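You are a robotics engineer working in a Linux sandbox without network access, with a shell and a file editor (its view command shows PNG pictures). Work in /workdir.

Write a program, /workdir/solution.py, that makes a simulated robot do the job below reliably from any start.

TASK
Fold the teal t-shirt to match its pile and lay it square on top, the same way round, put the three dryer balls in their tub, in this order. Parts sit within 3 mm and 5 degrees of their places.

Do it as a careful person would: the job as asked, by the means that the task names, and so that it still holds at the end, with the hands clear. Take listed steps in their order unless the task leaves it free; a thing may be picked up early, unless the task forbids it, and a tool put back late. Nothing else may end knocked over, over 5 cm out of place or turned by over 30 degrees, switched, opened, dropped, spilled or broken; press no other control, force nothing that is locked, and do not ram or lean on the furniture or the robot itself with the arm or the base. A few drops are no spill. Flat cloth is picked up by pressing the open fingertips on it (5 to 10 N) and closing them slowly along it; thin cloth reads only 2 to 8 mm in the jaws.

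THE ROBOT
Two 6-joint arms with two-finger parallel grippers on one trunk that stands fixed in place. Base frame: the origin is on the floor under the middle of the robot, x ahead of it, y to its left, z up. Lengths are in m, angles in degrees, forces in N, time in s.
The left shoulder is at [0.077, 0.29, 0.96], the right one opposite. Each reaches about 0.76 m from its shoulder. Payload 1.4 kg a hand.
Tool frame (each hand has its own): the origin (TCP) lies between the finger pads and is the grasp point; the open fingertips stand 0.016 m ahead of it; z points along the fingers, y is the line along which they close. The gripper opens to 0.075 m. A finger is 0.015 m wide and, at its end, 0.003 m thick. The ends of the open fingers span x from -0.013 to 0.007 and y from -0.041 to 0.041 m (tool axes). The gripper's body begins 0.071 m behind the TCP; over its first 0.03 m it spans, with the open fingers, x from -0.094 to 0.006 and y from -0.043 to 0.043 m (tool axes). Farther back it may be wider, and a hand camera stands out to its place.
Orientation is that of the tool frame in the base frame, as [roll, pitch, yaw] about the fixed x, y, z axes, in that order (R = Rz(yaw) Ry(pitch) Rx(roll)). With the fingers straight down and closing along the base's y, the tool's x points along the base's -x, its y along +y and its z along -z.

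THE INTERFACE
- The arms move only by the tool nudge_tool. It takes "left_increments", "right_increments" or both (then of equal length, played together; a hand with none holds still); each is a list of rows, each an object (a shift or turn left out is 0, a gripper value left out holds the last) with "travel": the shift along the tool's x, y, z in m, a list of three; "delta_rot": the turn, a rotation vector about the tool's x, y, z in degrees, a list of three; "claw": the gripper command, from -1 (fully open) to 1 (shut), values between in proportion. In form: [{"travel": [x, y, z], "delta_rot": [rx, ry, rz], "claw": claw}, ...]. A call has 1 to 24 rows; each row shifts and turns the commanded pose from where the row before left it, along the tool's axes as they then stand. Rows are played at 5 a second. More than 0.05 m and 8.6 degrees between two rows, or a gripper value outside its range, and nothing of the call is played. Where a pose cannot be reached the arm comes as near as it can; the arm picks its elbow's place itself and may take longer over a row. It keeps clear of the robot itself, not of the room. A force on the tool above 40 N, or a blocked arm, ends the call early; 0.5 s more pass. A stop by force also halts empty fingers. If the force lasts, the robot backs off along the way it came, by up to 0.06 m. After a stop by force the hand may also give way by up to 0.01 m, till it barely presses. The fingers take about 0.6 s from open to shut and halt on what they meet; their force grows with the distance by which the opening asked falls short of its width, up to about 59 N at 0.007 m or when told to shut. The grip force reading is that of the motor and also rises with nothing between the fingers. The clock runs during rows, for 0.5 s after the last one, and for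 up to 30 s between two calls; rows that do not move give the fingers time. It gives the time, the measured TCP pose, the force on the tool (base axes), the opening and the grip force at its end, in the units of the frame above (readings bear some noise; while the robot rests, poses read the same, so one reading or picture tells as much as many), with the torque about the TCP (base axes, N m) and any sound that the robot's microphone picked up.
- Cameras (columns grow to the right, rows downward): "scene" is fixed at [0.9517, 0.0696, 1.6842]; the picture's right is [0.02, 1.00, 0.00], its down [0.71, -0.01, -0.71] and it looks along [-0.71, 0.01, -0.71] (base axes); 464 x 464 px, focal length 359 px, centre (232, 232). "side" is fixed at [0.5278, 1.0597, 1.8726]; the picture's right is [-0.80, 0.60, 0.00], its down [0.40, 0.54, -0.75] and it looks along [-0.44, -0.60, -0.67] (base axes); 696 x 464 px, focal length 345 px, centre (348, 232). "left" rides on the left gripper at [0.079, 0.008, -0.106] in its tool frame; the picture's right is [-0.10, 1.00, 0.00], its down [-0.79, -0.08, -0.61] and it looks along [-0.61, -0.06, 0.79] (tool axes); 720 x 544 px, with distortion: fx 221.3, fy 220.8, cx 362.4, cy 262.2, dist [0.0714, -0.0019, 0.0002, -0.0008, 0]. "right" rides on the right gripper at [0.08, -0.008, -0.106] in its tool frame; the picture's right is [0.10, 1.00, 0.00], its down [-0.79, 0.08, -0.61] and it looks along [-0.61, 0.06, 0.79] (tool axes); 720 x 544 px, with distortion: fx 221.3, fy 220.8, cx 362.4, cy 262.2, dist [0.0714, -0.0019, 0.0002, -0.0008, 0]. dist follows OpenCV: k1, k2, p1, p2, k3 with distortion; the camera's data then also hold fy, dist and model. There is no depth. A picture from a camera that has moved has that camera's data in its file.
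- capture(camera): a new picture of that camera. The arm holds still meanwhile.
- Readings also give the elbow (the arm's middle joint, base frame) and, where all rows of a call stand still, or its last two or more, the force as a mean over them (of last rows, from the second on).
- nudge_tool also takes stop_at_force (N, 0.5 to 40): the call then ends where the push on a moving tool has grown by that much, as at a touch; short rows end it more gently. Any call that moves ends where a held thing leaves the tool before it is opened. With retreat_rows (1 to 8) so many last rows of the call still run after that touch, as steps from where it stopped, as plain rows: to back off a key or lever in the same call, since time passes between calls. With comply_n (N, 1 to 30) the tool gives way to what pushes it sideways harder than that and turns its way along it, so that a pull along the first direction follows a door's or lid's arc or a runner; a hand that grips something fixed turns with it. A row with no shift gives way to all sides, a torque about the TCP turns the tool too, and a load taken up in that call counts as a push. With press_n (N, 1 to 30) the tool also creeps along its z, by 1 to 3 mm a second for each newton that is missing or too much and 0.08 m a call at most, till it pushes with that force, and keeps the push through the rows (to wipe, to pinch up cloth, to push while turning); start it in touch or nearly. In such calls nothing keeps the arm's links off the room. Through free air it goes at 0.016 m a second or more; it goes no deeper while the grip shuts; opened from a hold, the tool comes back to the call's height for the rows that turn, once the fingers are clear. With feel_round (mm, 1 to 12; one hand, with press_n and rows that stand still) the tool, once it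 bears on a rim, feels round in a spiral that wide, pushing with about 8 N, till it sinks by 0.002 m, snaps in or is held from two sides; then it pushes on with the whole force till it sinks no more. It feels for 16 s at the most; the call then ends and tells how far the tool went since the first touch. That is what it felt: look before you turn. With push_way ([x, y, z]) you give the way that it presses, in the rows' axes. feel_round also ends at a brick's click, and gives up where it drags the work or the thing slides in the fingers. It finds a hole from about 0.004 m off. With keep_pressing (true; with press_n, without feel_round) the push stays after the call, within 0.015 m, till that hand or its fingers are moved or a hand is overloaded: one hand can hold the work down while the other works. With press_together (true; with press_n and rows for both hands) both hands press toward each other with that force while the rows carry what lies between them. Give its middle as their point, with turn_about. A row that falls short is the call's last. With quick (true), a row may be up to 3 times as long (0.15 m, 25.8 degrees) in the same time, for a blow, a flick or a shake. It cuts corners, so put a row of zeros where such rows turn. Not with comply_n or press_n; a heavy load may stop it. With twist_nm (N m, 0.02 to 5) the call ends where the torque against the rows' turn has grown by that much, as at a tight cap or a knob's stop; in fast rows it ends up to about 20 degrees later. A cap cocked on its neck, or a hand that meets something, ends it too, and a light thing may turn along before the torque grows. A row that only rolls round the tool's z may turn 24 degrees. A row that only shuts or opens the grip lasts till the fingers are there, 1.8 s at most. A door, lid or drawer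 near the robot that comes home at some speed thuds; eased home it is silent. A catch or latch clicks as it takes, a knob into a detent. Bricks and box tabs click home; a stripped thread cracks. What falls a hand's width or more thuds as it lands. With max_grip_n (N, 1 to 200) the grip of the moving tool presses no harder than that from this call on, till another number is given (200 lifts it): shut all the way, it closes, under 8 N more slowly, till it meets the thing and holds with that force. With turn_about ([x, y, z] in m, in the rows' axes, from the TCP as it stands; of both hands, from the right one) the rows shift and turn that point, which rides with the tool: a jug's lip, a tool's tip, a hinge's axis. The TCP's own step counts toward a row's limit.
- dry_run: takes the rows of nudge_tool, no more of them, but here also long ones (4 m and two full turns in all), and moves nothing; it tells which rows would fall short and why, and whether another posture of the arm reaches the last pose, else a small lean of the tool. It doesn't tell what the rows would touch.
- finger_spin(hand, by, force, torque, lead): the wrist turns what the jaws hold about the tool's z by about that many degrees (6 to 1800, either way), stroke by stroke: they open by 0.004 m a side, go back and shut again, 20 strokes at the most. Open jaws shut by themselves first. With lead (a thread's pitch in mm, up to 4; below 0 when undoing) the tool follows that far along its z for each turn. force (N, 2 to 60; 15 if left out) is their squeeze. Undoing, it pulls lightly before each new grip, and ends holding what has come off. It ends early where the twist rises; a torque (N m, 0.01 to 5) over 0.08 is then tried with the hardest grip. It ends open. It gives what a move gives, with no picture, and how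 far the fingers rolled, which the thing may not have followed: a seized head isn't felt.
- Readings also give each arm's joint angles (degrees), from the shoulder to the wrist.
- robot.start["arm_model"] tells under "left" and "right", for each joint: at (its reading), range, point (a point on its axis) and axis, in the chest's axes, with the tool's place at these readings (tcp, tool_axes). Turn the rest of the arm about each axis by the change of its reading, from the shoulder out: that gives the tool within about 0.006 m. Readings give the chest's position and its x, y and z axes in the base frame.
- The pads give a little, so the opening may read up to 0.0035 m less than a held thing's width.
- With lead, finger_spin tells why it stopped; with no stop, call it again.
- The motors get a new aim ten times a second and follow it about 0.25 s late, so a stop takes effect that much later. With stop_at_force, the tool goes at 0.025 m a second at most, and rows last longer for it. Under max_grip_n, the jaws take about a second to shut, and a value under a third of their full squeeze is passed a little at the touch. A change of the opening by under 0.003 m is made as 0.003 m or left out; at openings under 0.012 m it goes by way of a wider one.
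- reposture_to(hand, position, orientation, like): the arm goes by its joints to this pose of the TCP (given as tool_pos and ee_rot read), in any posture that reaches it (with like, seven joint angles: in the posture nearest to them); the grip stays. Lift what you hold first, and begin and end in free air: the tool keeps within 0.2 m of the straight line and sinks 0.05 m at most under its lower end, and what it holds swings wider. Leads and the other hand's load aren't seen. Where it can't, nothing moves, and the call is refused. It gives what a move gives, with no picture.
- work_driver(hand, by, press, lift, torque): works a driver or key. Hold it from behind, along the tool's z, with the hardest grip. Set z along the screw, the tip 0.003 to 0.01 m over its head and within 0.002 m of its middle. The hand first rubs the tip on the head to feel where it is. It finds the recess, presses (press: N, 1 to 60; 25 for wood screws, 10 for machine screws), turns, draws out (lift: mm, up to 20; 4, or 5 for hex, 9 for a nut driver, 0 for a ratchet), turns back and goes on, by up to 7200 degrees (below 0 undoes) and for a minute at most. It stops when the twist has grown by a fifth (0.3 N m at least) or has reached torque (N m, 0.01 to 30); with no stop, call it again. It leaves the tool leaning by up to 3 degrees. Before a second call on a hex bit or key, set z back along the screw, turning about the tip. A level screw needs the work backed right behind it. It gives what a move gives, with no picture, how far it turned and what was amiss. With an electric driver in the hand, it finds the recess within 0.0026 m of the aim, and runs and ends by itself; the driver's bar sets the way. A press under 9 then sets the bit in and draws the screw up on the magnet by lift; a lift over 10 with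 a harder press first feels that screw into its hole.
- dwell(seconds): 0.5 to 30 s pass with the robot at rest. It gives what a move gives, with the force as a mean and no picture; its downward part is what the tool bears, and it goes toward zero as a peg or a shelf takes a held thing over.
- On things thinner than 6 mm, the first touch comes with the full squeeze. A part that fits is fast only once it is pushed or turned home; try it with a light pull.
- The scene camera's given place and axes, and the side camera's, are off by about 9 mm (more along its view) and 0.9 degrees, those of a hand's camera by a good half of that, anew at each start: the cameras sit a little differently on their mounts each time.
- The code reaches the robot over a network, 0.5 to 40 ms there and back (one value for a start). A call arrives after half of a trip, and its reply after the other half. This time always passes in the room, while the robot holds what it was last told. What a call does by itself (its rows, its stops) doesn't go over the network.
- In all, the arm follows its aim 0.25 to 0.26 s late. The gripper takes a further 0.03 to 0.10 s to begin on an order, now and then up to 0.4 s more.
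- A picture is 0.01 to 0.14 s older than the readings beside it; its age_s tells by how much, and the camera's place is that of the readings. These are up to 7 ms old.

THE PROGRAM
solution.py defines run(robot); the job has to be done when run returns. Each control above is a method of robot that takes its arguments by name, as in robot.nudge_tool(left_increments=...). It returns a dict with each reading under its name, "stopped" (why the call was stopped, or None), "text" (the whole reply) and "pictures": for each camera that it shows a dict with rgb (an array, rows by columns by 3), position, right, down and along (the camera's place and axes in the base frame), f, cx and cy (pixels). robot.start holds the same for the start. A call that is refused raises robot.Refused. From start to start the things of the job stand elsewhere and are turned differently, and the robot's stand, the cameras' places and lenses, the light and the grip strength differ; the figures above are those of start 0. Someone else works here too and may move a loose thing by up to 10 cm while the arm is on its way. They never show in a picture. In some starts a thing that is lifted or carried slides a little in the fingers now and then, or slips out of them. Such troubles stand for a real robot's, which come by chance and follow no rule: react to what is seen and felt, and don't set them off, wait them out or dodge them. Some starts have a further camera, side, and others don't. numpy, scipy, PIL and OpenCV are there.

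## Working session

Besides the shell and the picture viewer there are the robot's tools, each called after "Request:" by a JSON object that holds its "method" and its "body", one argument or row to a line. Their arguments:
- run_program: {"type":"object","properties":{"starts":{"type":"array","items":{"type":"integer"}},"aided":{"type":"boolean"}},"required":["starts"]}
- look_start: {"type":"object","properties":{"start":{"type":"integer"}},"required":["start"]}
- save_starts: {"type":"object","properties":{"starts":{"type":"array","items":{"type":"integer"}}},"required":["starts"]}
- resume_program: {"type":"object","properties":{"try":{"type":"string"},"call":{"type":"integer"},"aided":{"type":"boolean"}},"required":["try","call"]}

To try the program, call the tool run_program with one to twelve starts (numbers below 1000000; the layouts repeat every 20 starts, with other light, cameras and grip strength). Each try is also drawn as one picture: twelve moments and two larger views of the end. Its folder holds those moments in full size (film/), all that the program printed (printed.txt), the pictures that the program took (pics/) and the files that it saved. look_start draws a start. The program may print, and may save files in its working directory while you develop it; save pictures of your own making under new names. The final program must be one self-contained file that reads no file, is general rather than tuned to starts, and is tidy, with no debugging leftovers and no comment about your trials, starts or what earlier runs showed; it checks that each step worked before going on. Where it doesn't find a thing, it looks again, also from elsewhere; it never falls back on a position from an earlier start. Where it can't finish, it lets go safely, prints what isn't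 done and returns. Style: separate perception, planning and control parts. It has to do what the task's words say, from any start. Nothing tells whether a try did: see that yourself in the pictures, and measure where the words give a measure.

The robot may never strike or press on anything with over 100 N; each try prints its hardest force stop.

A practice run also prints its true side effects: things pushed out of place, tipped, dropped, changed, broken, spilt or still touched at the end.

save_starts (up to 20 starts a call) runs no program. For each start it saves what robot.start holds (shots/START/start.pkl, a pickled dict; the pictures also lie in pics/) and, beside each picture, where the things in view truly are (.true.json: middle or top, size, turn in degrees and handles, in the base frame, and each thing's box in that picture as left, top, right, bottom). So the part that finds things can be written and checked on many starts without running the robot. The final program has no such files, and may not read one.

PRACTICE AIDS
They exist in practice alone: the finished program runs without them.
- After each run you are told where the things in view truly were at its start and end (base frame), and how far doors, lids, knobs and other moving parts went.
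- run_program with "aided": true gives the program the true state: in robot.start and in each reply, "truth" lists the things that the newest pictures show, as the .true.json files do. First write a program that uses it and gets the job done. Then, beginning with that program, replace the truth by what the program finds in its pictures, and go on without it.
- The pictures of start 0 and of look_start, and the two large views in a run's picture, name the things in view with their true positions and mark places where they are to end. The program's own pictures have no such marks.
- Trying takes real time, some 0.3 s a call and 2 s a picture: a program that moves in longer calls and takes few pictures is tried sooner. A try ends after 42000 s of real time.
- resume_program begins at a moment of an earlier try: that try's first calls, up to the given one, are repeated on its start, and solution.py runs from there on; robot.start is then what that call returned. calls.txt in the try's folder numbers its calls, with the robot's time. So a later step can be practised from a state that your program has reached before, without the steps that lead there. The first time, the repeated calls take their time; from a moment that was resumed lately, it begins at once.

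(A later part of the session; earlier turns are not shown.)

Request:
{"method": "run_program", "body": {
  "starts": [40,44,46,47,48,49,51,66,67,12,14,15],
  "aided": true
}}

```text
start 40: the program ran to its end; ended at 250 s after 292 calls; force stops 0; side effects: wash tee is still touched; picture: runs/015_start40/film.png
truly, at the start (base frame, m): teal t-shirt middle [0.421, 0.2, 0.775], its own corners (two of the hem, then the upper outer ends) [[0.502, 0.195, 0.742], [0.426, 0.177, 0.741], [0.404, 0.298, 0.741], [0.482, 0.127, 0.743]], the middle of its top edge [0.33, 0.253, 0.741], 17% lying open; dryer ball middle [0.55, -0.11, 0.773], turned -90.0 degrees; dryer ball middle [0.535, -0.19, 0.773], turned -50.0 degrees; dryer ball middle [0.47, -0.13, 0.773], turned -10.0 degrees; folded teal t-shirt middle [0.414, -0.381, 0.771], turned -84.0 degrees; folded teal t-shirt middle [0.428, -0.383, 0.75], turned -86.0 degrees
truly, at the end (base frame, m): teal t-shirt middle [0.446, 0.28, 0.75], its own corners (two of the hem, then the upper outer ends) [[0.681, 0.37, 0.767], [0.636, 0.31, 0.792], [0.338, 0.241, 0.759], [0.388, 0.23, 0.78]], the middle of its top edge [0.264, 0.299, 0.743], 44% lying open; dryer ball middle [0.55, -0.11, 0.773], turned -90.0 degrees; dryer ball middle [0.535, -0.19, 0.773], turned -50.0 degrees; dryer ball middle [0.47, -0.13, 0.773], turned -10.0 degrees; dryer ball board middle [0.59, -0.15, 0.744], turned -90.0 degrees
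late
min 129

start 44: the program ran to its end; ended at 220 s after 275 calls; force stops 0; side effects: wash tee is still touched; picture: runs/015_start44/film.png
truly, at the start (base frame, m): teal t-shirt middle [0.421, 0.2, 0.775], its own corners (two of the hem, then the upper outer ends) [[0.502, 0.195, 0.742], [0.426, 0.177, 0.741], [0.404, 0.298, 0.741], [0.482, 0.127, 0.743]], the middle of its top edge [0.33, 0.253, 0.741], 17% lying open; dryer ball middle [0.55, -0.11, 0.773], turned -90.0 degrees; dryer ball middle [0.535, -0.19, 0.773], turned -50.0 degrees; dryer ball middle [0.47, -0.13, 0.773], turned -10.0 degrees; folded teal t-shirt middle [0.368, -0.387, 0.771], turned -88.0 degrees; folded teal t-shirt middle [0.378, -0.394, 0.75], turned -91.0 degrees
truly, at the end (base frame, m): teal t-shirt middle [0.184, 0.225, 1.086], its own corners (two of the hem, then the upper outer ends) [[0.185, 0.536, 1.126], [0.15, 0.236, 1.018], [0.123, 0.026, 1.127], [0.124, 0.191, 1.03]], the middle of its top edge [0.219, 0.067, 1.006], 23% lying open; dryer ball middle [0.55, -0.11, 0.773], turned -90.0 degrees; dryer ball middle [0.535, -0.19, 0.773], turned -50.0 degrees; dryer ball middle [0.47, -0.13, 0.773], turned -10.0 degrees
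late
min 129

start 46: the program ran to its end; ended at 246 s after 292 calls; force stops 0; side effects: none; picture: runs/015_start46/film.png
truly, at the start (base frame, m): teal t-shirt middle [0.421, 0.2, 0.775], its own corners (two of the hem, then the upper outer ends) [[0.502, 0.195, 0.742], [0.426, 0.177, 0.741], [0.404, 0.298, 0.741], [0.482, 0.127, 0.743]], the middle of its top edge [0.33, 0.253, 0.741], 17% lying open; dryer ball middle [0.55, -0.11, 0.773], turned -90.0 degrees; dryer ball middle [0.535, -0.19, 0.773], turned -50.0 degrees; dryer ball middle [0.47, -0.13, 0.773], turned -10.0 degrees; folded teal t-shirt middle [0.411, -0.371, 0.771], turned -91.0 degrees; folded teal t-shirt middle [0.42, -0.381, 0.75], turned -94.0 degrees
truly, at the end (base frame, m): teal t-shirt middle [0.395, 0.275, 0.756], its own corners (two of the hem, then the upper outer ends) [[0.451, 0.389, 0.759], [0.429, 0.234, 0.754], [0.394, 0.262, 0.773], [0.377, 0.272, 0.745]], the middle of its top edge [0.494, 0.244, 0.763], 28% lying open; dryer ball middle [0.55, -0.11, 0.773], turned -90.0 degrees; dryer ball middle [0.535, -0.19, 0.773], turned -50.0 degrees; dryer ball middle [0.47, -0.13, 0.773], turned -10.0 degrees; folded teal t-shirt middle [0.411, -0.371, 0.771], turned -91.0 degrees; folded teal t-shirt middle [0.42, -0.381, 0.75], turned -94.0 degrees; dryer ball board middle [0.59, -0.15, 0.744], turned -90.0 degrees; ball tub middle [0.675, -0.15, 0.769], turned -90.0 degrees; red shorts middle [0.712, -0.395, 0.773], its own corners (two of the hem, then the upper outer ends) [[0.663, -0.384, 0.741], [0.669, -0.502, 0.741], [0.778, -0.514, 0.744], [0.804, -0.366, 0.743]], the middle of its top edge [0.733, -0.471, 0.741], 18% lying open
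late
min 128

start 47: the program ran to its end; ended at 278 s after 328 calls; force stops 0; side effects: wash tee is still touched; picture: runs/015_start47/film.png
truly, at the start (base frame, m): teal t-shirt middle [0.421, 0.2, 0.775], its own corners (two of the hem, then the upper outer ends) [[0.502, 0.195, 0.742], [0.426, 0.177, 0.741], [0.404, 0.298, 0.741], [0.482, 0.127, 0.743]], the middle of its top edge [0.33, 0.253, 0.741], 17% lying open; dryer ball middle [0.55, -0.11, 0.773], turned -90.0 degrees; dryer ball middle [0.535, -0.19, 0.773], turned -50.0 degrees; dryer ball middle [0.47, -0.13, 0.773], turned -10.0 degrees; folded teal t-shirt middle [0.385, -0.386, 0.771], turned -85.0 degrees; folded teal t-shirt middle [0.399, -0.389, 0.75], turned -88.0 degrees
truly, at the end (base frame, m): teal t-shirt middle [0.426, 0.264, 0.752], its own corners (two of the hem, then the upper outer ends) [[0.506, 0.339, 0.75], [0.493, 0.173, 0.746], [0.454, 0.222, 0.749], [0.474, 0.316, 0.745]], the middle of its top edge [0.564, 0.268, 0.742], 32% lying open; dryer ball middle [0.55, -0.11, 0.773], turned -90.0 degrees; dryer ball middle [0.535, -0.19, 0.773], turned -50.0 degrees; dryer ball middle [0.47, -0.13, 0.773], turned -10.0 degrees; dryer ball board middle [0.59, -0.15, 0.744], turned -90.0 degrees
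late
min 128

start 48: the program ran to its end; ended at 221 s after 258 calls; force stops 0; side effects: wash tee is still touched; picture: runs/015_start48/film.png
truly, at the start (base frame, m): teal t-shirt middle [0.421, 0.2, 0.775], its own corners (two of the hem, then the upper outer ends) [[0.502, 0.195, 0.742], [0.426, 0.177, 0.741], [0.404, 0.298, 0.741], [0.482, 0.127, 0.743]], the middle of its top edge [0.33, 0.253, 0.741], 17% lying open; dryer ball middle [0.55, -0.11, 0.773], turned -90.0 degrees; dryer ball middle [0.535, -0.19, 0.773], turned -50.0 degrees; dryer ball middle [0.47, -0.13, 0.773], turned -10.0 degrees; folded teal t-shirt middle [0.372, -0.38, 0.771], turned -90.0 degrees; folded teal t-shirt middle [0.382, -0.388, 0.75], turned -92.0 degrees
truly, at the end (base frame, m): teal t-shirt middle [0.354, 0.264, 1.067], its own corners (two of the hem, then the upper outer ends) [[0.363, 0.126, 0.813], [0.377, 0.434, 0.822], [0.313, 0.465, 1.172], [0.356, 0.024, 1.145]], the middle of its top edge [0.305, 0.246, 1.214], 16% lying open; dryer ball middle [0.55, -0.11, 0.773], turned -90.0 degrees; dryer ball middle [0.535, -0.19, 0.773], turned -50.0 degrees; dryer ball middle [0.47, -0.13, 0.773], turned -10.0 degrees
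late
min 128

start 49: the program ran to its end; ended at 256 s after 305 calls; force stops 0; side effects: wash tee is still touched; picture: runs/015_start49/film.png
truly, at the start (base frame, m): teal t-shirt middle [0.421, 0.2, 0.775], its own corners (two of the hem, then the upper outer ends) [[0.502, 0.195, 0.742], [0.426, 0.177, 0.741], [0.404, 0.298, 0.741], [0.482, 0.127, 0.743]], the middle of its top edge [0.33, 0.253, 0.741], 17% lying open; dryer ball middle [0.55, -0.11, 0.773], turned -90.0 degrees; dryer ball middle [0.535, -0.19, 0.773], turned -50.0 degrees; dryer ball middle [0.47, -0.13, 0.773], turned -10.0 degrees; folded teal t-shirt middle [0.379, -0.385, 0.771], turned -86.0 degrees; folded teal t-shirt middle [0.392, -0.389, 0.75], turned -88.0 degrees
truly, at the end (base frame, m): teal t-shirt middle [0.493, -0.36, 0.891], its own corners (two of the hem, then the upper outer ends) [[0.465, -0.356, 0.789], [0.473, -0.369, 0.794], [0.491, -0.377, 0.811], [0.476, -0.375, 0.873]], the middle of its top edge [0.52, -0.293, 0.793], 11% lying open; dryer ball middle [0.55, -0.11, 0.773], turned -90.0 degrees; dryer ball middle [0.535, -0.19, 0.773], turned -50.0 degrees; dryer ball middle [0.47, -0.13, 0.773], turned -10.0 degrees; folded teal t-shirt middle [0.379, -0.385, 0.771], turned -86.0 degrees; folded teal t-shirt middle [0.392, -0.389, 0.75], turned -88.0 degrees; dryer ball board middle [0.59, -0.15, 0.744], turned -90.0 degrees; red shorts middle [0.712, -0.395, 0.773], its own corners (two of the hem, then the upper outer ends) [[0.663, -0.384, 0.741], [0.669, -0.502, 0.741], [0.778, -0.514, 0.744], [0.804, -0.366, 0.743]], the middle of its top edge [0.733, -0.471, 0.741], 18% lying open; ball tub middle [0.675, -0.15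, 0.769], turned -90.0 degrees
late
min 130

start 51: the program ran to its end; ended at 228 s after 264 calls; force stops 0; side effects: wash tee is still touched; picture: runs/015_start51/film.png
truly, at the start (base frame, m): teal t-shirt middle [0.421, 0.2, 0.775], its own corners (two of the hem, then the upper outer ends) [[0.502, 0.195, 0.742], [0.426, 0.177, 0.741], [0.404, 0.298, 0.741], [0.482, 0.127, 0.743]], the middle of its top edge [0.33, 0.253, 0.741], 17% lying open; dryer ball middle [0.55, -0.11, 0.773], turned -90.0 degrees; dryer ball middle [0.535, -0.19, 0.773], turned -50.0 degrees; dryer ball middle [0.47, -0.13, 0.773], turned -10.0 degrees; folded teal t-shirt middle [0.427, -0.379, 0.771], turned -91.0 degrees; folded teal t-shirt middle [0.436, -0.388, 0.75], turned -94.0 degrees
truly, at the end (base frame, m): teal t-shirt middle [0.444, 0.264, 0.748], its own corners (two of the hem, then the upper outer ends) [[0.655, 0.412, 0.779], [0.628, 0.1, 0.759], [0.33, 0.282, 0.749], [0.329, 0.279, 0.795]], the middle of its top edge [0.227, 0.252, 0.742], 63% lying open; dryer ball middle [0.55, -0.11, 0.773], turned -90.0 degrees; dryer ball middle [0.535, -0.19, 0.773], turned -50.0 degrees; dryer ball middle [0.47, -0.13, 0.773], turned -10.0 degrees; folded teal t-shirt middle [0.427, -0.379, 0.771], turned -91.0 degrees; folded teal t-shirt middle [0.436, -0.388, 0.75], turned -94.0 degrees
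late
min 130

start 66: the program ran to its end; ended at 223 s after 266 calls; force stops 0; side effects: none; picture: runs/015_start66/film.png
truly, at the start (base frame, m): teal t-shirt middle [0.421, 0.2, 0.775], its own corners (two of the hem, then the upper outer ends) [[0.502, 0.195, 0.742], [0.426, 0.177, 0.741], [0.404, 0.298, 0.741], [0.482, 0.127, 0.743]], the middle of its top edge [0.33, 0.253, 0.741], 17% lying open; dryer ball middle [0.55, -0.11, 0.773], turned -90.0 degrees; dryer ball middle [0.535, -0.19, 0.773], turned -50.0 degrees; dryer ball middle [0.47, -0.13, 0.773], turned -10.0 degrees; folded teal t-shirt middle [0.411, -0.371, 0.771], turned -91.0 degrees; folded teal t-shirt middle [0.42, -0.381, 0.75], turned -94.0 degrees
truly, at the end (base frame, m): teal t-shirt middle [0.451, 0.276, 0.745], its own corners (two of the hem, then the upper outer ends) [[0.642, 0.448, 0.764], [0.634, 0.121, 0.753], [0.333, 0.02, 0.749], [0.336, 0.53, 0.749]], the middle of its top edge [0.231, 0.273, 0.742], 87% lying open; dryer ball middle [0.55, -0.11, 0.773], turned -90.0 degrees; dryer ball middle [0.535, -0.19, 0.773], turned -50.0 degrees; dryer ball middle [0.47, -0.13, 0.773], turned -10.0 degrees; ball tub middle [0.674, -0.152, 0.769], turned -89.0 degrees; dryer ball board middle [0.59, -0.15, 0.744], turned -90.0 degrees
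late
min 128

start 67: the program ran to its end; ended at 259 s after 302 calls; force stops 0; side effects: wash tee is still touched; picture: runs/015_start67/film.png
truly, at the start (base frame, m): teal t-shirt middle [0.421, 0.2, 0.775], its own corners (two of the hem, then the upper outer ends) [[0.502, 0.195, 0.742], [0.426, 0.177, 0.741], [0.404, 0.298, 0.741], [0.482, 0.127, 0.743]], the middle of its top edge [0.33, 0.253, 0.741], 17% lying open; dryer ball middle [0.55, -0.11, 0.773], turned -90.0 degrees; dryer ball middle [0.535, -0.19, 0.773], turned -50.0 degrees; dryer ball middle [0.47, -0.13, 0.773], turned -10.0 degrees; folded teal t-shirt middle [0.385, -0.386, 0.771], turned -85.0 degrees; folded teal t-shirt middle [0.399, -0.389, 0.75], turned -88.0 degrees
truly, at the end (base frame, m): teal t-shirt middle [0.376, 0.233, 0.756], its own corners (two of the hem, then the upper outer ends) [[0.402, 0.484, 0.742], [0.349, 0.289, 0.742], [0.3, 0.038, 0.75], [0.361, 0.273, 0.741]], the middle of its top edge [0.398, 0.052, 0.742], 40% lying open; dryer ball middle [0.55, -0.11, 0.773], turned -90.0 degrees; dryer ball middle [0.535, -0.19, 0.773], turned -50.0 degrees; dryer ball middle [0.47, -0.13, 0.773], turned -10.0 degrees; folded teal t-shirt middle [0.385, -0.386, 0.771], turned -85.0 degrees; folded teal t-shirt middle [0.399, -0.389, 0.75], turned -88.0 degrees
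late
min 130

start 12: the program ran to its end; ended at 252 s after 286 calls; force stops 0; side effects: wash tee is still touched; picture: runs/015_start12/film.png
truly, at the start (base frame, m): teal t-shirt middle [0.421, 0.2, 0.775], its own corners (two of the hem, then the upper outer ends) [[0.502, 0.195, 0.742], [0.426, 0.177, 0.741], [0.404, 0.298, 0.741], [0.482, 0.127, 0.743]], the middle of its top edge [0.33, 0.253, 0.741], 17% lying open; dryer ball middle [0.55, -0.11, 0.773], turned -90.0 degrees; dryer ball middle [0.535, -0.19, 0.773], turned -50.0 degrees; dryer ball middle [0.47, -0.13, 0.773], turned -10.0 degrees; folded teal t-shirt middle [0.38, -0.377, 0.771], turned -91.0 degrees; folded teal t-shirt middle [0.389, -0.386, 0.75], turned -93.0 degrees
truly, at the end (base frame, m): teal t-shirt middle [0.421, 0.286, 0.756], its own corners (two of the hem, then the upper outer ends) [[0.47, 0.298, 0.753], [0.48, 0.185, 0.754], [0.408, 0.247, 0.751], [0.485, 0.341, 0.764]], the middle of its top edge [0.457, 0.271, 0.787], 22% lying open; dryer ball middle [0.55, -0.11, 0.773], turned -90.0 degrees; dryer ball middle [0.535, -0.19, 0.773], turned -50.0 degrees; dryer ball middle [0.47, -0.13, 0.773], turned -10.0 degrees
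late
min 131

start 14: the program ran to its end; ended at 234 s after 262 calls; force stops 0; side effects: wash tee is still touched; picture: runs/015_start14/film.png
truly, at the start (base frame, m): teal t-shirt middle [0.44, 0.2, 0.777], its own corners (two of the hem, then the upper outer ends) [[0.452, 0.133, 0.742], [0.422, 0.177, 0.742], [0.433, 0.309, 0.741], [0.503, 0.187, 0.745]], the middle of its top edge [0.446, 0.23, 0.803], 17% lying open; dryer ball middle [0.55, -0.11, 0.773], turned -90.0 degrees; dryer ball middle [0.535, -0.19, 0.773], turned -50.0 degrees; dryer ball middle [0.47, -0.13, 0.773], turned -10.0 degrees; folded teal t-shirt middle [0.404, -0.371, 0.771], turned -88.0 degrees; folded teal t-shirt middle [0.414, -0.377, 0.75], turned -90.0 degrees
truly, at the end (base frame, m): teal t-shirt middle [0.443, 0.262, 0.745], its own corners (two of the hem, then the upper outer ends) [[0.642, 0.439, 0.767], [0.635, 0.11, 0.763], [0.315, 0.064, 0.755], [0.304, 0.451, 0.761]], the middle of its top edge [0.226, 0.251, 0.742], 86% lying open; dryer ball middle [0.55, -0.11, 0.773], turned -90.0 degrees; dryer ball middle [0.535, -0.19, 0.773], turned -50.0 degrees; dryer ball middle [0.47, -0.13, 0.773], turned -10.0 degrees; ball tub middle [0.675, -0.15, 0.769], turned -90.0 degrees; dryer ball board middle [0.59, -0.15, 0.744], turned -90.0 degrees
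late
min 130

start 15: the program ran to its end; ended at 243 s after 280 calls; force stops 0; side effects: wash tee is still touched; picture: runs/015_start15/film.png
truly, at the start (base frame, m): teal t-shirt middle [0.44, 0.2, 0.777], its own corners (two of the hem, then the upper outer ends) [[0.452, 0.133, 0.742], [0.422, 0.177, 0.742], [0.433, 0.309, 0.741], [0.503, 0.187, 0.745]], the middle of its top edge [0.446, 0.23, 0.803], 17% lying open; dryer ball middle [0.55, -0.11, 0.773], turned -90.0 degrees; dryer ball middle [0.535, -0.19, 0.773], turned -50.0 degrees; dryer ball middle [0.47, -0.13, 0.773], turned -10.0 degrees; folded teal t-shirt middle [0.385, -0.37, 0.771], turned -92.0 degrees; folded teal t-shirt middle [0.394, -0.38, 0.75], turned -95.0 degrees
truly, at the end (base frame, m): teal t-shirt middle [0.485, 0.245, 0.749], its own corners (two of the hem, then the upper outer ends) [[0.676, 0.353, 0.767], [0.689, 0.201, 0.752], [0.382, 0.242, 0.76], [0.412, 0.225, 0.779]], the middle of its top edge [0.263, 0.242, 0.742], 50% lying open; dryer ball middle [0.55, -0.11, 0.773], turned -90.0 degrees; dryer ball middle [0.535, -0.19, 0.773], turned -50.0 degrees; dryer ball middle [0.47, -0.13, 0.773], turned -10.0 degrees; dryer ball board middle [0.59, -0.15, 0.744], turned -90.0 degrees
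late
min 129
```

```bash
cd /workdir; cat > tools/steps.sh <<'E'
for d in runs/$1_*; do echo -n "${d##*start}: "; grep -E '==|PRINT' $d/notes.txt | sed -E 's/^[0-9]+ t=[0-9]+ //; s/ \(\[\[.*//; s/== //; s/ min /@/; s/\[\{.*//; s/PRINT //; s/starting over: the (shirt )?/SO:/; s/spread_out/sp/; s/open_up/OPEN/; s/fold_//; s/ None//' | tr '\n' ';' | cut -c1-${2:-520}; echo; done
E
bash tools/steps.sh 015; (bash tools/cache.sh 015 >/dev/null 2>&1); cat tools/cache.sh
```

```text
12: OPEN@1;sp@33;sp@46;measure@66;sleeves@66;hem@82;across@91;stack@124;

14: OPEN@1;sp@35;SO:does not come open;OPEN@35;sp@61;SO:does not come open;OPEN@62;sp@91;sp@117;

15: OPEN@1;sp@35;sp@55;measure@71;sleeves@72;hem@90;across@109;

40: OPEN@1;sp@31;sp@45;measure@64;sleeves@65;hem@85;across@93;across: the right hand gets no cloth between its fingers;across@122;

44: OPEN@1;sp@35;sp@49;SO:does not come open;OPEN@50;sp@82;sp@102;SO:would come to lie front up;OPEN@103;

46: OPEN@1;sp@33;sp@47;measure@67;sleeves@67;hem@87;across@105;stack@128;

47: OPEN@1;sp@32;sp@42;measure@63;sleeves@63;hem@78;across@101;stack@124;

48: OPEN@1;sp@33;SO:does not come open;OPEN@34;sp@62;SO:does not come open;OPEN@63;sp@115;

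49: OPEN@1;sp@29;sp@41;measure@54;sleeves@55;hem@75;across@88;stack@109;

51: OPEN@1;sp@34;SO:does not come open;OPEN@34;sp@73;sp@95;measure@114;sleeves@114;

66: OPEN@1;sp@33;SO:does not come open;OPEN@33;sp@60;SO:does not come open;OPEN@61;sp@89;sp@110;measure@128;

67: OPEN@1;sp@34;sp@46;measure@66;sleeves@67;hem@83;across@108;SO:sides did not fold straight;OPEN@108;

ls -d runs/$1_start* | OMP_NUM_THREADS=1 xargs -P2 -I{} python -c "
import sys; __name__='x'; exec(open('/workdir/tools/tops.py').read()); cached('{}')"
```

```bash
cd /workdir; python tools/tops.py view/a.png 7 0.72 measure,fold_hem,fold_across,stack runs/015_start{12,15,40,46,47,49,67} 2>&1 | tail -3
```

```text
(no output)
```

View /workdir/view/a.png

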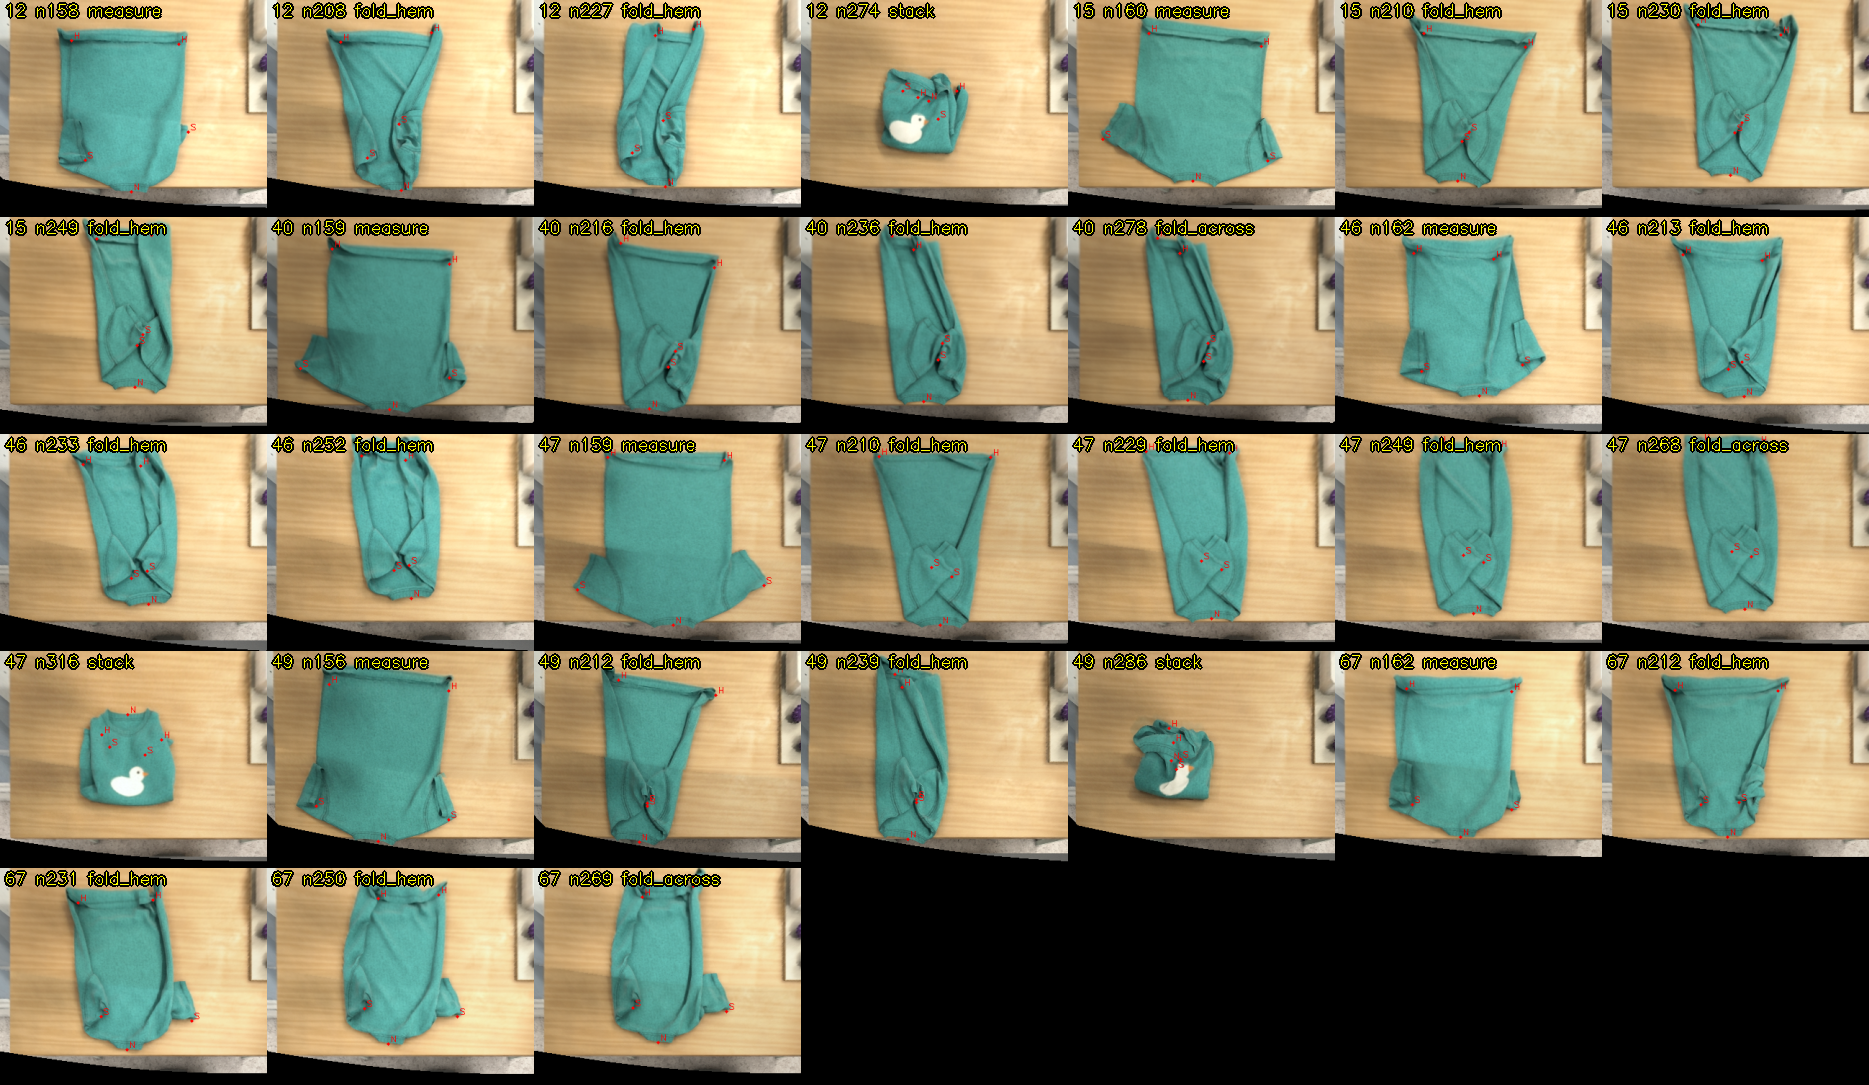

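```bash
cd /workdir; python tools/tops.py view/a.png 8 0.6 measure runs/010_start{0,1,2,4,6,7,8,9} runs/013_start{6,7,11,26} runs/015_start{51,66} 2>&1 | tail -3; grep -n "def hang" -A34 runs/010_start6/solution.py | cut -c1-170; grep -E "^BY_|replace\(BY_" runs/010_start6/solution.py;  grep variant runs/010_start{0,1,2,4,6,7,8,9}/notes.txt | cut -c1-220
```

```text
1457:    def hang(self, laying):
1458-        """Lift the shirt clear with both hands and draw it taut; gives the hands' span and their headings."""
1459-        table, arms, span = self.scout.table, self.arms, self.span()
1460-        swing = 90 - heading_of(arms.tip("left") - arms.tip("right"))
1461-        headings = {hand: heading + swing for hand, heading in self.headings().items()}
1462-        middle, height = np.array([table.near + 0.14, table.right + laying.side]), table.height + laying.depth + 0.06
1463-        self.carry([[{hand: arms.tip(hand) + (0, 0, 0.09) for hand in HANDS}]], 0.2, self.headings())
1464-        self.carry([[pair_places(middle, span, AHEAD, height)]], 0.4, headings)
1465-        while span < laying.widest:
1466-            span += 0.02
1467-            self.carry([[pair_places(middle, span, AHEAD, height)]], 0.1, headings)
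1468-            if span - self.span() > 0.014:
1469-                return self.span(), headings
1470-        return span, headings
1471-
1472-    def lay_out(self, laying):
1473-        """Hang the shirt from both hands, then lay it on the table by drawing it away from the robot."""
1474-        (span, headings), table, depth = self.hang(laying), self.scout.table, laying.depth
1475-
1476-        def station(ahead, height):
1477-            return pair_places(np.array([table.near + ahead, table.right + laying.side]), span, AHEAD, table.height + height)
1478-
1479-        starts = (-0.035, -0.025, -0.015, 0.0, 0.03)
1480-        first = self.carry(([station(start, depth + 0.04)] for start in starts), 0.15, headings)[0]
1481-        start = first["left"][0] - table.near
1482-        last = self.carry(([station(start + laying.slide, depth - 0.04), station(end - 0.04, 0.07), station(end, 0.02)]
1483-                           for end in laying.end - np.array([0, 0.015, 0.03])), (0.2, laying.speed, 0.12), headings)[-1]
1484-        self.let_go()
1485-        return Lay((last["left"] + last["right"])[:2] / 2, span, -AHEAD)
1486-
1487-
1488-# ======================================================================================
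1489-# The job: the shirt
1490-# ======================================================================================
1491-
BY_TIPS = Laying(0.36, 0.56, 0.34, 0.355, 0.09)
BY_SLEEVES = Laying(0.41, 0.39, 0.31, 0.455, 0.09)
BY_HEM = Laying(0.47, 0.335, 0.315, 0.44, 0.0)
               replace(BY_SLEEVES, depth=shoulder_line(across)[1] + 0.01, widest=2 * across + 0.01))
    return dict(BY_HEM=replace(BY_HEM,speed=(0.24,0.13)[n%2],end=(0.44,0.46)[n//2%2]),HEM_END=(0.025,0.045)[n//4%2])
runs/010_start0/notes.txt:0 t=0 variant {'BY_HEM': Laying(depth=0.47, widest=0.335, side=0.315, end=0.44, slide=0.0, speed=0.24), 'HEM_END': 0.025}
runs/010_start1/notes.txt:0 t=0 variant {'BY_HEM': Laying(depth=0.47, widest=0.335, side=0.315, end=0.44, slide=0.0, speed=0.13), 'HEM_END': 0.025}
runs/010_start2/notes.txt:0 t=0 variant {'BY_HEM': Laying(depth=0.47, widest=0.335, side=0.315, end=0.46, slide=0.0, speed=0.24), 'HEM_END': 0.025}
runs/010_start4/notes.txt:0 t=0 variant {'BY_HEM': Laying(depth=0.47, widest=0.335, side=0.315, end=0.44, slide=0.0, speed=0.24), 'HEM_END': 0.045}
runs/010_start6/notes.txt:0 t=0 variant {'HEM_END': 0.025}
runs/010_start7/notes.txt:0 t=0 variant {'HEM_END': 0.045}
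runs/010_start8/notes.txt:0 t=0 variant {'BY_HEM': Laying(depth=0.47, widest=0.335, side=0.315, end=0.44, slide=0.0, speed=0.24), 'HEM_END': 0.025}
runs/010_start9/notes.txt:0 t=0 variant {'BY_HEM': Laying(depth=0.47, widest=0.335, side=0.315, end=0.44, slide=0.0, speed=0.13), 'HEM_END': 0.025}
```

View /workdir/view/a.png

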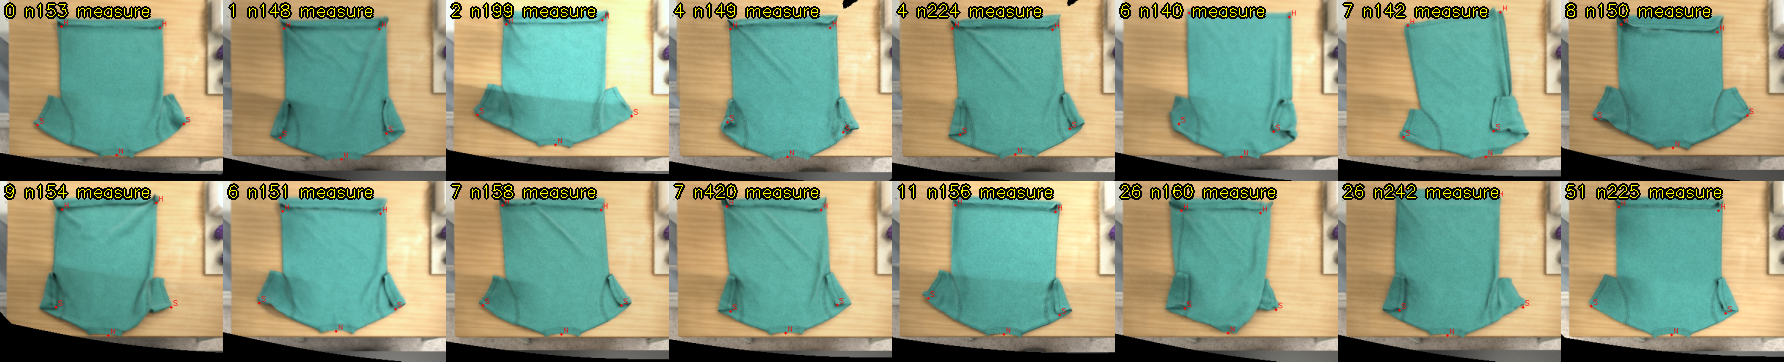

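```bash
cd /workdir; for n in 12 15 40 46 47 49 67; do echo "--$n $(grep variant runs/015_start$n/notes.txt | grep -oE "end=[0-9.]+|BITE.: [0-9.]+|OVER.: \(\([0-9.]+")" | tr '\n' ' '; grep -A1 '== measure' runs/015_start$n/notes.txt | grep -oE 'ov [0-9.]+' ; sed -n '/== fold_hem/,/== fold_across/p' runs/015_start$n/notes.txt | grep -E 'hem grip|held|carried|let go' | sed -E 's/^[0-9]+ t=[0-9]+ +//; s/.left.: //g; s/\(\[(\[[^]]*\], \[[^]]*\]), \[[^]]*\], \[[^]]*\], (\[[^]]*\])\].*/H\1 N\2/; s/carried \[\[\[[^]]*\]\], \[\[[^]]*\]\], /to /; s/0\.([0-9])/.\1/g; s/, /,/g' | awk '/^to/{sub(/ H.*/,"")} {printf "%s | ", $0} /let go/{print ""}' | cut -c1-330; done
```

```text
--12 OVER': ((0.05 end=0.415 BITE': 0.036 ov 0.846
hem grip -1 [.6,.44] up .024 edges [.122,.166] | held {[.615,.439]} [(.0035,27,0)] H[638,430,743],[659,179,754] N[221,254,742] | to [[.624,.29,.759]]] at [[.624,.291,.763]] [.0033] | let go H[642,284,753],[660,178,754] N[223,257,742] | 
--15 OVER': ((0.05 end=0.43 BITE': 0.028 ov 0.937
hem grip 1 [.61,.074] up .035 edges [.171,.148] | held {[.641,.067]} [(.002,40,-7)] H[671,355,768],[641,68,742] N[255,263,742] | to [[.656,.136,.76]]] at [[.655,.133,.763]] [.002] | let go H[672,355,767],[644,124,759] N[255,263,742] | 
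hem grip 1 [.618,.082] up .059 edges [.147,.149] | held {[.639,.077]} [(.0024,38,-7)] H[679,351,767],[670,101,757] N[266,251,742] | to [[.655,.229,.76]]] at [[.655,.227,.766]] [.0024] | let go H[679,353,767],[690,200,753] N[269,246,742] | 
--40 OVER': ((0.0 end=0.415 BITE': 0.036 ov 0.920
hem grip 1 [.612,.116] up .026 edges [.168,.128] | held {[.646,.127]} [(.0024,35,0)] H[687,363,768],[642,129,773] N[220,294,742] | to [[.655,.285,.76]]] at [[.664,.296,.767]] [.0024] | let go H[688,368,767],[650,307,795] N[229,280,742] | 
--46 OVER': ((0.0 end=0.43 BITE': 0.028 ov 0.842
hem grip 1 [.628,.122] up .041 edges [.131,.149] | held {[.66,.117]} [(.0027,40,0)] H[658,385,749],[650,155,756] N[265,212,747] | to [[.664,.253,.76]]] at [[.664,.247,.767]] [.0027] | let go H[655,390,749],[653,230,754] N[269,209,749] | 
hem grip -1 [.648,.4] up .057 edges [.071,.169] | held {[.671,.4]} [(.0037,38,0)] H[683,399,745],[668,236,753] N[285,221,748] | to [[.681,.347,.76]]] at [[.678,.347,.757]] [.0037] | let go H[679,358,756],[668,235,753] N[285,221,748] | 
--47 OVER': ((0.05 end=0.43 BITE': 0.028 ov 0.961
hem grip 1 [.624,.096] up .057 edges [.157,.165] | held {[.65,.105]} [(.0032,38,0)] H[696,393,756],[686,93,763] N[223,229,742] | to [[.655,.183,.76]]] at [[.659,.194,.758]] [.0031] | let go H[693,403,756],[689,172,754] N[228,222,742] | 
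hem grip -1 [.646,.402] up .051 edges [.089,.168] | held {[.676,.412]} [(.0022,36,-1)] H[714,410,755],[700,166,752] N[241,236,742] | to [[.681,.329,.76]]] at [[.684,.343,.76]] [.0022] | let go H[713,337,763],[700,166,752] N[242,237,742] | 
hem grip 1 [.636,.146] up .073 edges [.101,.133] | held {[.662,.155]} [(.0037,38,0)] H[716,334,754],[708,143,760] N[250,230,742] | to [[.666,.199,.76]]] at [[.668,.21,.756]] [.0037] | let go H[718,345,754],[712,186,754] N[255,224,742] | 
--49 OVER': ((0.05 end=0.415 BITE': 0.028 ov 0.905
hem grip 1 [.624,.118] up .027 edges [.175,.131] | held {[.647,.124]} [(.0034,36,-7)] H[674,360,763],[650,118,753] N[218,325,742] | to [[.649,.301,.758]]] at [[.647,.299,.763]] [.0034] | let go H[675,360,762],[641,340,757] N[218,325,742] | 
--67 OVER': ((0.0 end=0.415 BITE': 0.036 ov 0.828
hem grip 1 [.624,.12] up .027 edges [.154,.168] | held {[.643,.116]} [(.0034,35,-7)] H[644,403,755],[650,118,745] N[235,267,747] | to [[.651,.196,.76]]] at [[.651,.194,.761]] [.0034] | let go H[644,404,755],[653,197,769] N[236,267,747] | 
hem grip -1 [.644,.43] up .040 edges [.107,.164] | held {[.663,.432]} [(.0038,38,0)] H[665,418,742],[669,151,759] N[249,278,746] | to [[.663,.312,.76]]] at [[.665,.315,.762]] [.0038] | let go H[655,313,758],[666,143,759] N[252,284,747] | 
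hem grip 1 [.628,.128] up .060 edges [.145,.103] | held {[.645,.126]} [(.0034,34,-7)] H[659,318,758],[676,127,764] N[256,277,749] | to [[.651,.195,.76]]] at [[.649,.192,.759]] [.0034] | let go H[660,319,758],[691,178,774] N[256,277,748] | 
```

```bash
cd /workdir; for n in 12 40 46 47 49; do echo "--$n"; sed -n '/== fold_across/,$p' runs/015_start$n/notes.txt | grep -E 'strip|closer|pressed|held|hem |carried|let go|box' | sed -E 's/^[0-9]+ t=[0-9]+ +//; s/.(left|right).(:|,) //g; s/\(\[(\[[^]]*\], \[[^]]*\]), \[[^]]*\], \[[^]]*\], (\[[^]]*\])\], /H\1 N\2 /; s/carried .* at /at /; s/0\.([0-9])/.\1/g; s/, /,/g' | cut -c1-170 | head -16; done
```

```text
--12
strip Box([.456,.279] hd 174.3 L .453 W .201) match .87
box Box([.456,.279] hd 174.3 L .453 W .201) match .87 length .438
closer [.272,.376] [-4.0,.0] slant 2.8 lean 12
closer [.228,.226] [-12.0,1.0] slant 3.3 lean 25
pressed [(8.5,[.002,-.001,.006],.742),(7.8,[.01,.016,.038],.749)]
held {[.294,.373],[.291,.247]} [(.0044,12,-90),(.0051,33,82)] H[641,284,754],[659,177,752] N[242,271,747] .781)
at [[.29,.374,1.021],[.278,.245,1.019]] [.0044,.0046] H[469,296,754],[489,187,753] N[250,278,993] 1.053)
hem -.209 expected -.194
at [[.497,.356,.772],[.488,.228,.768]] [.0044,.0046] H[471,296,749],[489,187,753] N[448,255,775] .804)
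let go H[470,296,752],[488,188,754] N[459,266,783] .797)
box Box([.423,.282] hd -1.0 L .209 W .222) match .89 length .218
closer [.334,.376] [-1.0,.0] slant 2.8 lean 12
closer [.314,.224] [-1.0,2.0] slant 3.3 lean 28
pressed [(1.0,[.003,-.0,.01],.743),(7.9,[.009,.017,.039],.749)]
held {[.353,.372],[.334,.248]} [(.0055,12,-90),(.0057,36,74)] H[470,298,753],[480,185,754] N[457,271,787] .807)
--40
strip Box([.468,.286] hd -171.0 L .492 W .196) match .84
box Box([.468,.286] hd -171.0 L .492 W .196) match .84 length .486
closer [.224,.328] [-.0,-.0] slant 1.4 lean 13
closer [.26,.176] [11.0,2.0] slant 2.7 lean 19
pressed [(11.5,[.011,.013,.008],.741),(13.7,[.002,-.002,.034],.749)]
closer [.26,.176] [19.0,3.0] slant .3 lean 18
pressed [(14.4,[.001,-.003,.034],.749)]
closer [.26,.176] [19.0,3.0] slant .5 lean 17
pressed [(13.8,[-.0,-.004,.035],.749)]
let go H[682,371,767],[640,310,793] N[233,288,742] .793)
strip Box([.465,.286] hd -17.9 L .484 W .197) match .84
box Box([.465,.286] hd -17.9 L .484 W .197) match .84 length .478
closer [.236,.326] [-1.0,-.0] slant 1.4 lean 13
closer [.274,.178] [17.0,3.0] slant 2.9 lean 21
pressed [(12.4,[.011,.012,.008],.741),(15.1,[.001,-.001,.036],.75)]
--46
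strip Box([.509,.258] hd -174.8 L .449 W .227) match .89
box Box([.509,.258] hd -174.8 L .449 W .227) match .89 length .441
closer [.298,.316] [-8.0,-1.0] slant .8 lean 15
closer [.3,.162] [1.0,.0] slant 1.9 lean 24
pressed [(12.4,[.001,-.0,.007],.742),(7.2,[.007,.014,.03],.746)]
held {[.319,.316],[.32,.183]} [(.0024,15,-83),(.0051,29,89)] H[677,365,756],[668,235,753] N[306,224,742] .786)
at [[.305,.317,1.077],[.319,.18,1.074]] [.0024,.0048] H[435,382,756],[410,232,755] N[295,221,1072] 1.094)
hem -.145 expected -.157
at [[.487,.333,.775],[.497,.199,.771]] [.0024,.0048] H[451,388,759],[429,234,754] N[479,240,776] .794)
let go H[451,389,759],[429,234,754] N[494,244,763] .792)
--47
strip Box([.495,.257] hd -173.8 L .487 W .236) match .90
box Box([.495,.257] hd -173.8 L .487 W .236) match .90 length .479
closer [.26,.308] [-2.0,-.0] slant .4 lean 13
closer [.266,.152] [-7.0,-1.0] slant 4.5 lean 23
pressed [(8.4,[.007,.012,.008],.743),(14.3,[.004,-.002,.031],.748)]
closer [.266,.152] [-1.0,-.0] slant -2.8 lean 23
pressed [(15.1,[.002,-.004,.03],.746)]
held {[.282,.322],[.283,.152]} [(.0032,14,-82),(.0017,24,-263)] H[707,349,752],[705,179,755] N[258,234,745] .772)
at [[.281,.33,1.052],[.283,.15,1.042]] [.0032,.0017] H[507,335,753],[488,171,754] N[262,241,1059] 1.07)
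hem -.24 expected -.231
at [[.521,.362,.776],[.521,.174,.769]] [.0032,.0017] H[507,337,751],[492,171,745] N[511,266,785] .799)
let go H[507,338,749],[494,172,746] N[564,266,742] .784)
box Box([.437,.268] hd 2.0 L .250 W .248) match .89 length .256
closer [.318,.342] [.0,.0] slant -.2 lean 14
closer [.314,.186] [-3.0,-.0] slant 1.9 lean 23
pressed [(1.6,[.007,.012,.013],.745),(1.5,[.014,.013,.04],.753)]
--49
strip Box([.462,.316] hd -178.8 L .495 W .192) match .88
box Box([.462,.316] hd -178.8 L .495 W .192) match .88 length .486
closer [.224,.388] [-12.0,-.0] slant 5.8 lean 14
closer [.268,.234] [-8.0,-.0] slant -4.4 lean 28
pressed [(9.3,[.001,.001,.007],.741),(9.6,[.007,.021,.044],.753)]
held {[.288,.39],[.287,.265]} [(.0042,12,-83),(.0044,36,-270)] H[673,359,760],[637,341,756] N[228,325,756] .783)
at [[.274,.393,.994],[.279,.263,.992]] [.0023,.0044] H[523,354,756],[484,341,756] N[233,342,972] 1.025)
hem -.272 expected -.248
at [[.486,.397,.771],[.49,.272,.777]] [.0023,.0042] H[525,354,751],[484,346,747] N[439,344,793] .801)
let go H[526,339,751],[487,328,752] N[435,334,795] .806)
box Box([.431,.325] hd -7.0 L .194 W .208) match .89 length .203
closer [.352,.414] [-6.0,1.0] slant 5.4 lean 14
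closer [.328,.258] [-16.0,2.0] slant -5.3 lean 33
pressed [(9.6,[.004,.002,.012],.738),(8.6,[.013,.027,.052],.758)]
held {[.372,.415],[.355,.293]} [(.0057,12,-90),(.0082,44,76)] H[526,352,751],[489,341,750] N[436,346,796] .808)
at [[.421,.412,1.034],[.396,.286,1.029]] [.0055,.008] H[434,384,844],[408,379,872] N[481,390,872] 1.09)
```

```bash
cd /workdir; python tools/tops.py view/a.png 8 0.6 spread_out runs/015_start{14,44,48,51,66,12,15,40} 2>&1 | tail -3; for n in 14 44 48 51 66; do echo -n "$n: "; grep -E '  spread|hung' runs/015_start$n/notes.txt | sed -E 's/^([0-9]+) t=[0-9]+ +/\1 /; s/hung \[[^]]*\] \[([0-9.]+).*/span \1/; s/spread Spread//; s/0\.([0-9])/.\1/g; s/ shr [0-9.]+//' | tr '\n' ';'; echo; done
```

```text
14: 71 span .498;87 (ov .723 dbl 1 o [.001, .209] hd -130) print .0;132 span .568;148 (ov .681 dbl 0 o [.025, .202] hd -135) print .0;189 span .534;205 (ov .862 dbl 1 o [.029, .207] hd 44) print .0;224 span .401;240 (ov .901 dbl 1 o [.022, .358] hd -10) print 39.8;258 span .347;
44: 80 span .555;96 (ov .824 dbl 1 o [.032, .224] hd 118) print 4.6;119 span .209;135 (ov .822 dbl 1 o [.094, .363] hd 147) print .0;178 span .544;194 (ov .812 dbl 1 o [.0, .214] hd -51) print 52.2;223 span .362;239 (ov .859 dbl 0 o [.028, .403] hd 182) print .0;273 span .569;
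48: 71 span .505;87 (ov .528 dbl 0 o [-.033, .334] hd -5) print .0;127 span .534;143 (ov .571 dbl 0 o [-.005, .318] hd 0) print 17.2;224 span .558;240 (ov .891 dbl 1 o [.039, .182] hd 39) print 56.2;
51: 73 span .513;89 (ov .715 dbl 1 o [.002, .191] hd 129) print .0;142 span .541;158 (ov .752 dbl 1 o [.028, .225] hd 40) print .0;176 span .397;192 (ov .913 dbl 1 o [.023, .35] hd -4) print 32.3;212 span .337;228 (ov .945 dbl 0 o [-.005, .475] hd 180) print .0;
66: 70 span .53;86 (ov .717 dbl 1 o [.005, .192] hd 128) print .0;126 span .549;142 (ov .683 dbl 1 o [.016, .219] hd -49) print .0;179 span .549;195 (ov .798 dbl 1 o [.008, .22] hd 129) print 17.2;221 span .408;237 (ov .894 dbl 1 o [.036, .377] hd -0) print 34.6;257 span .335;
```

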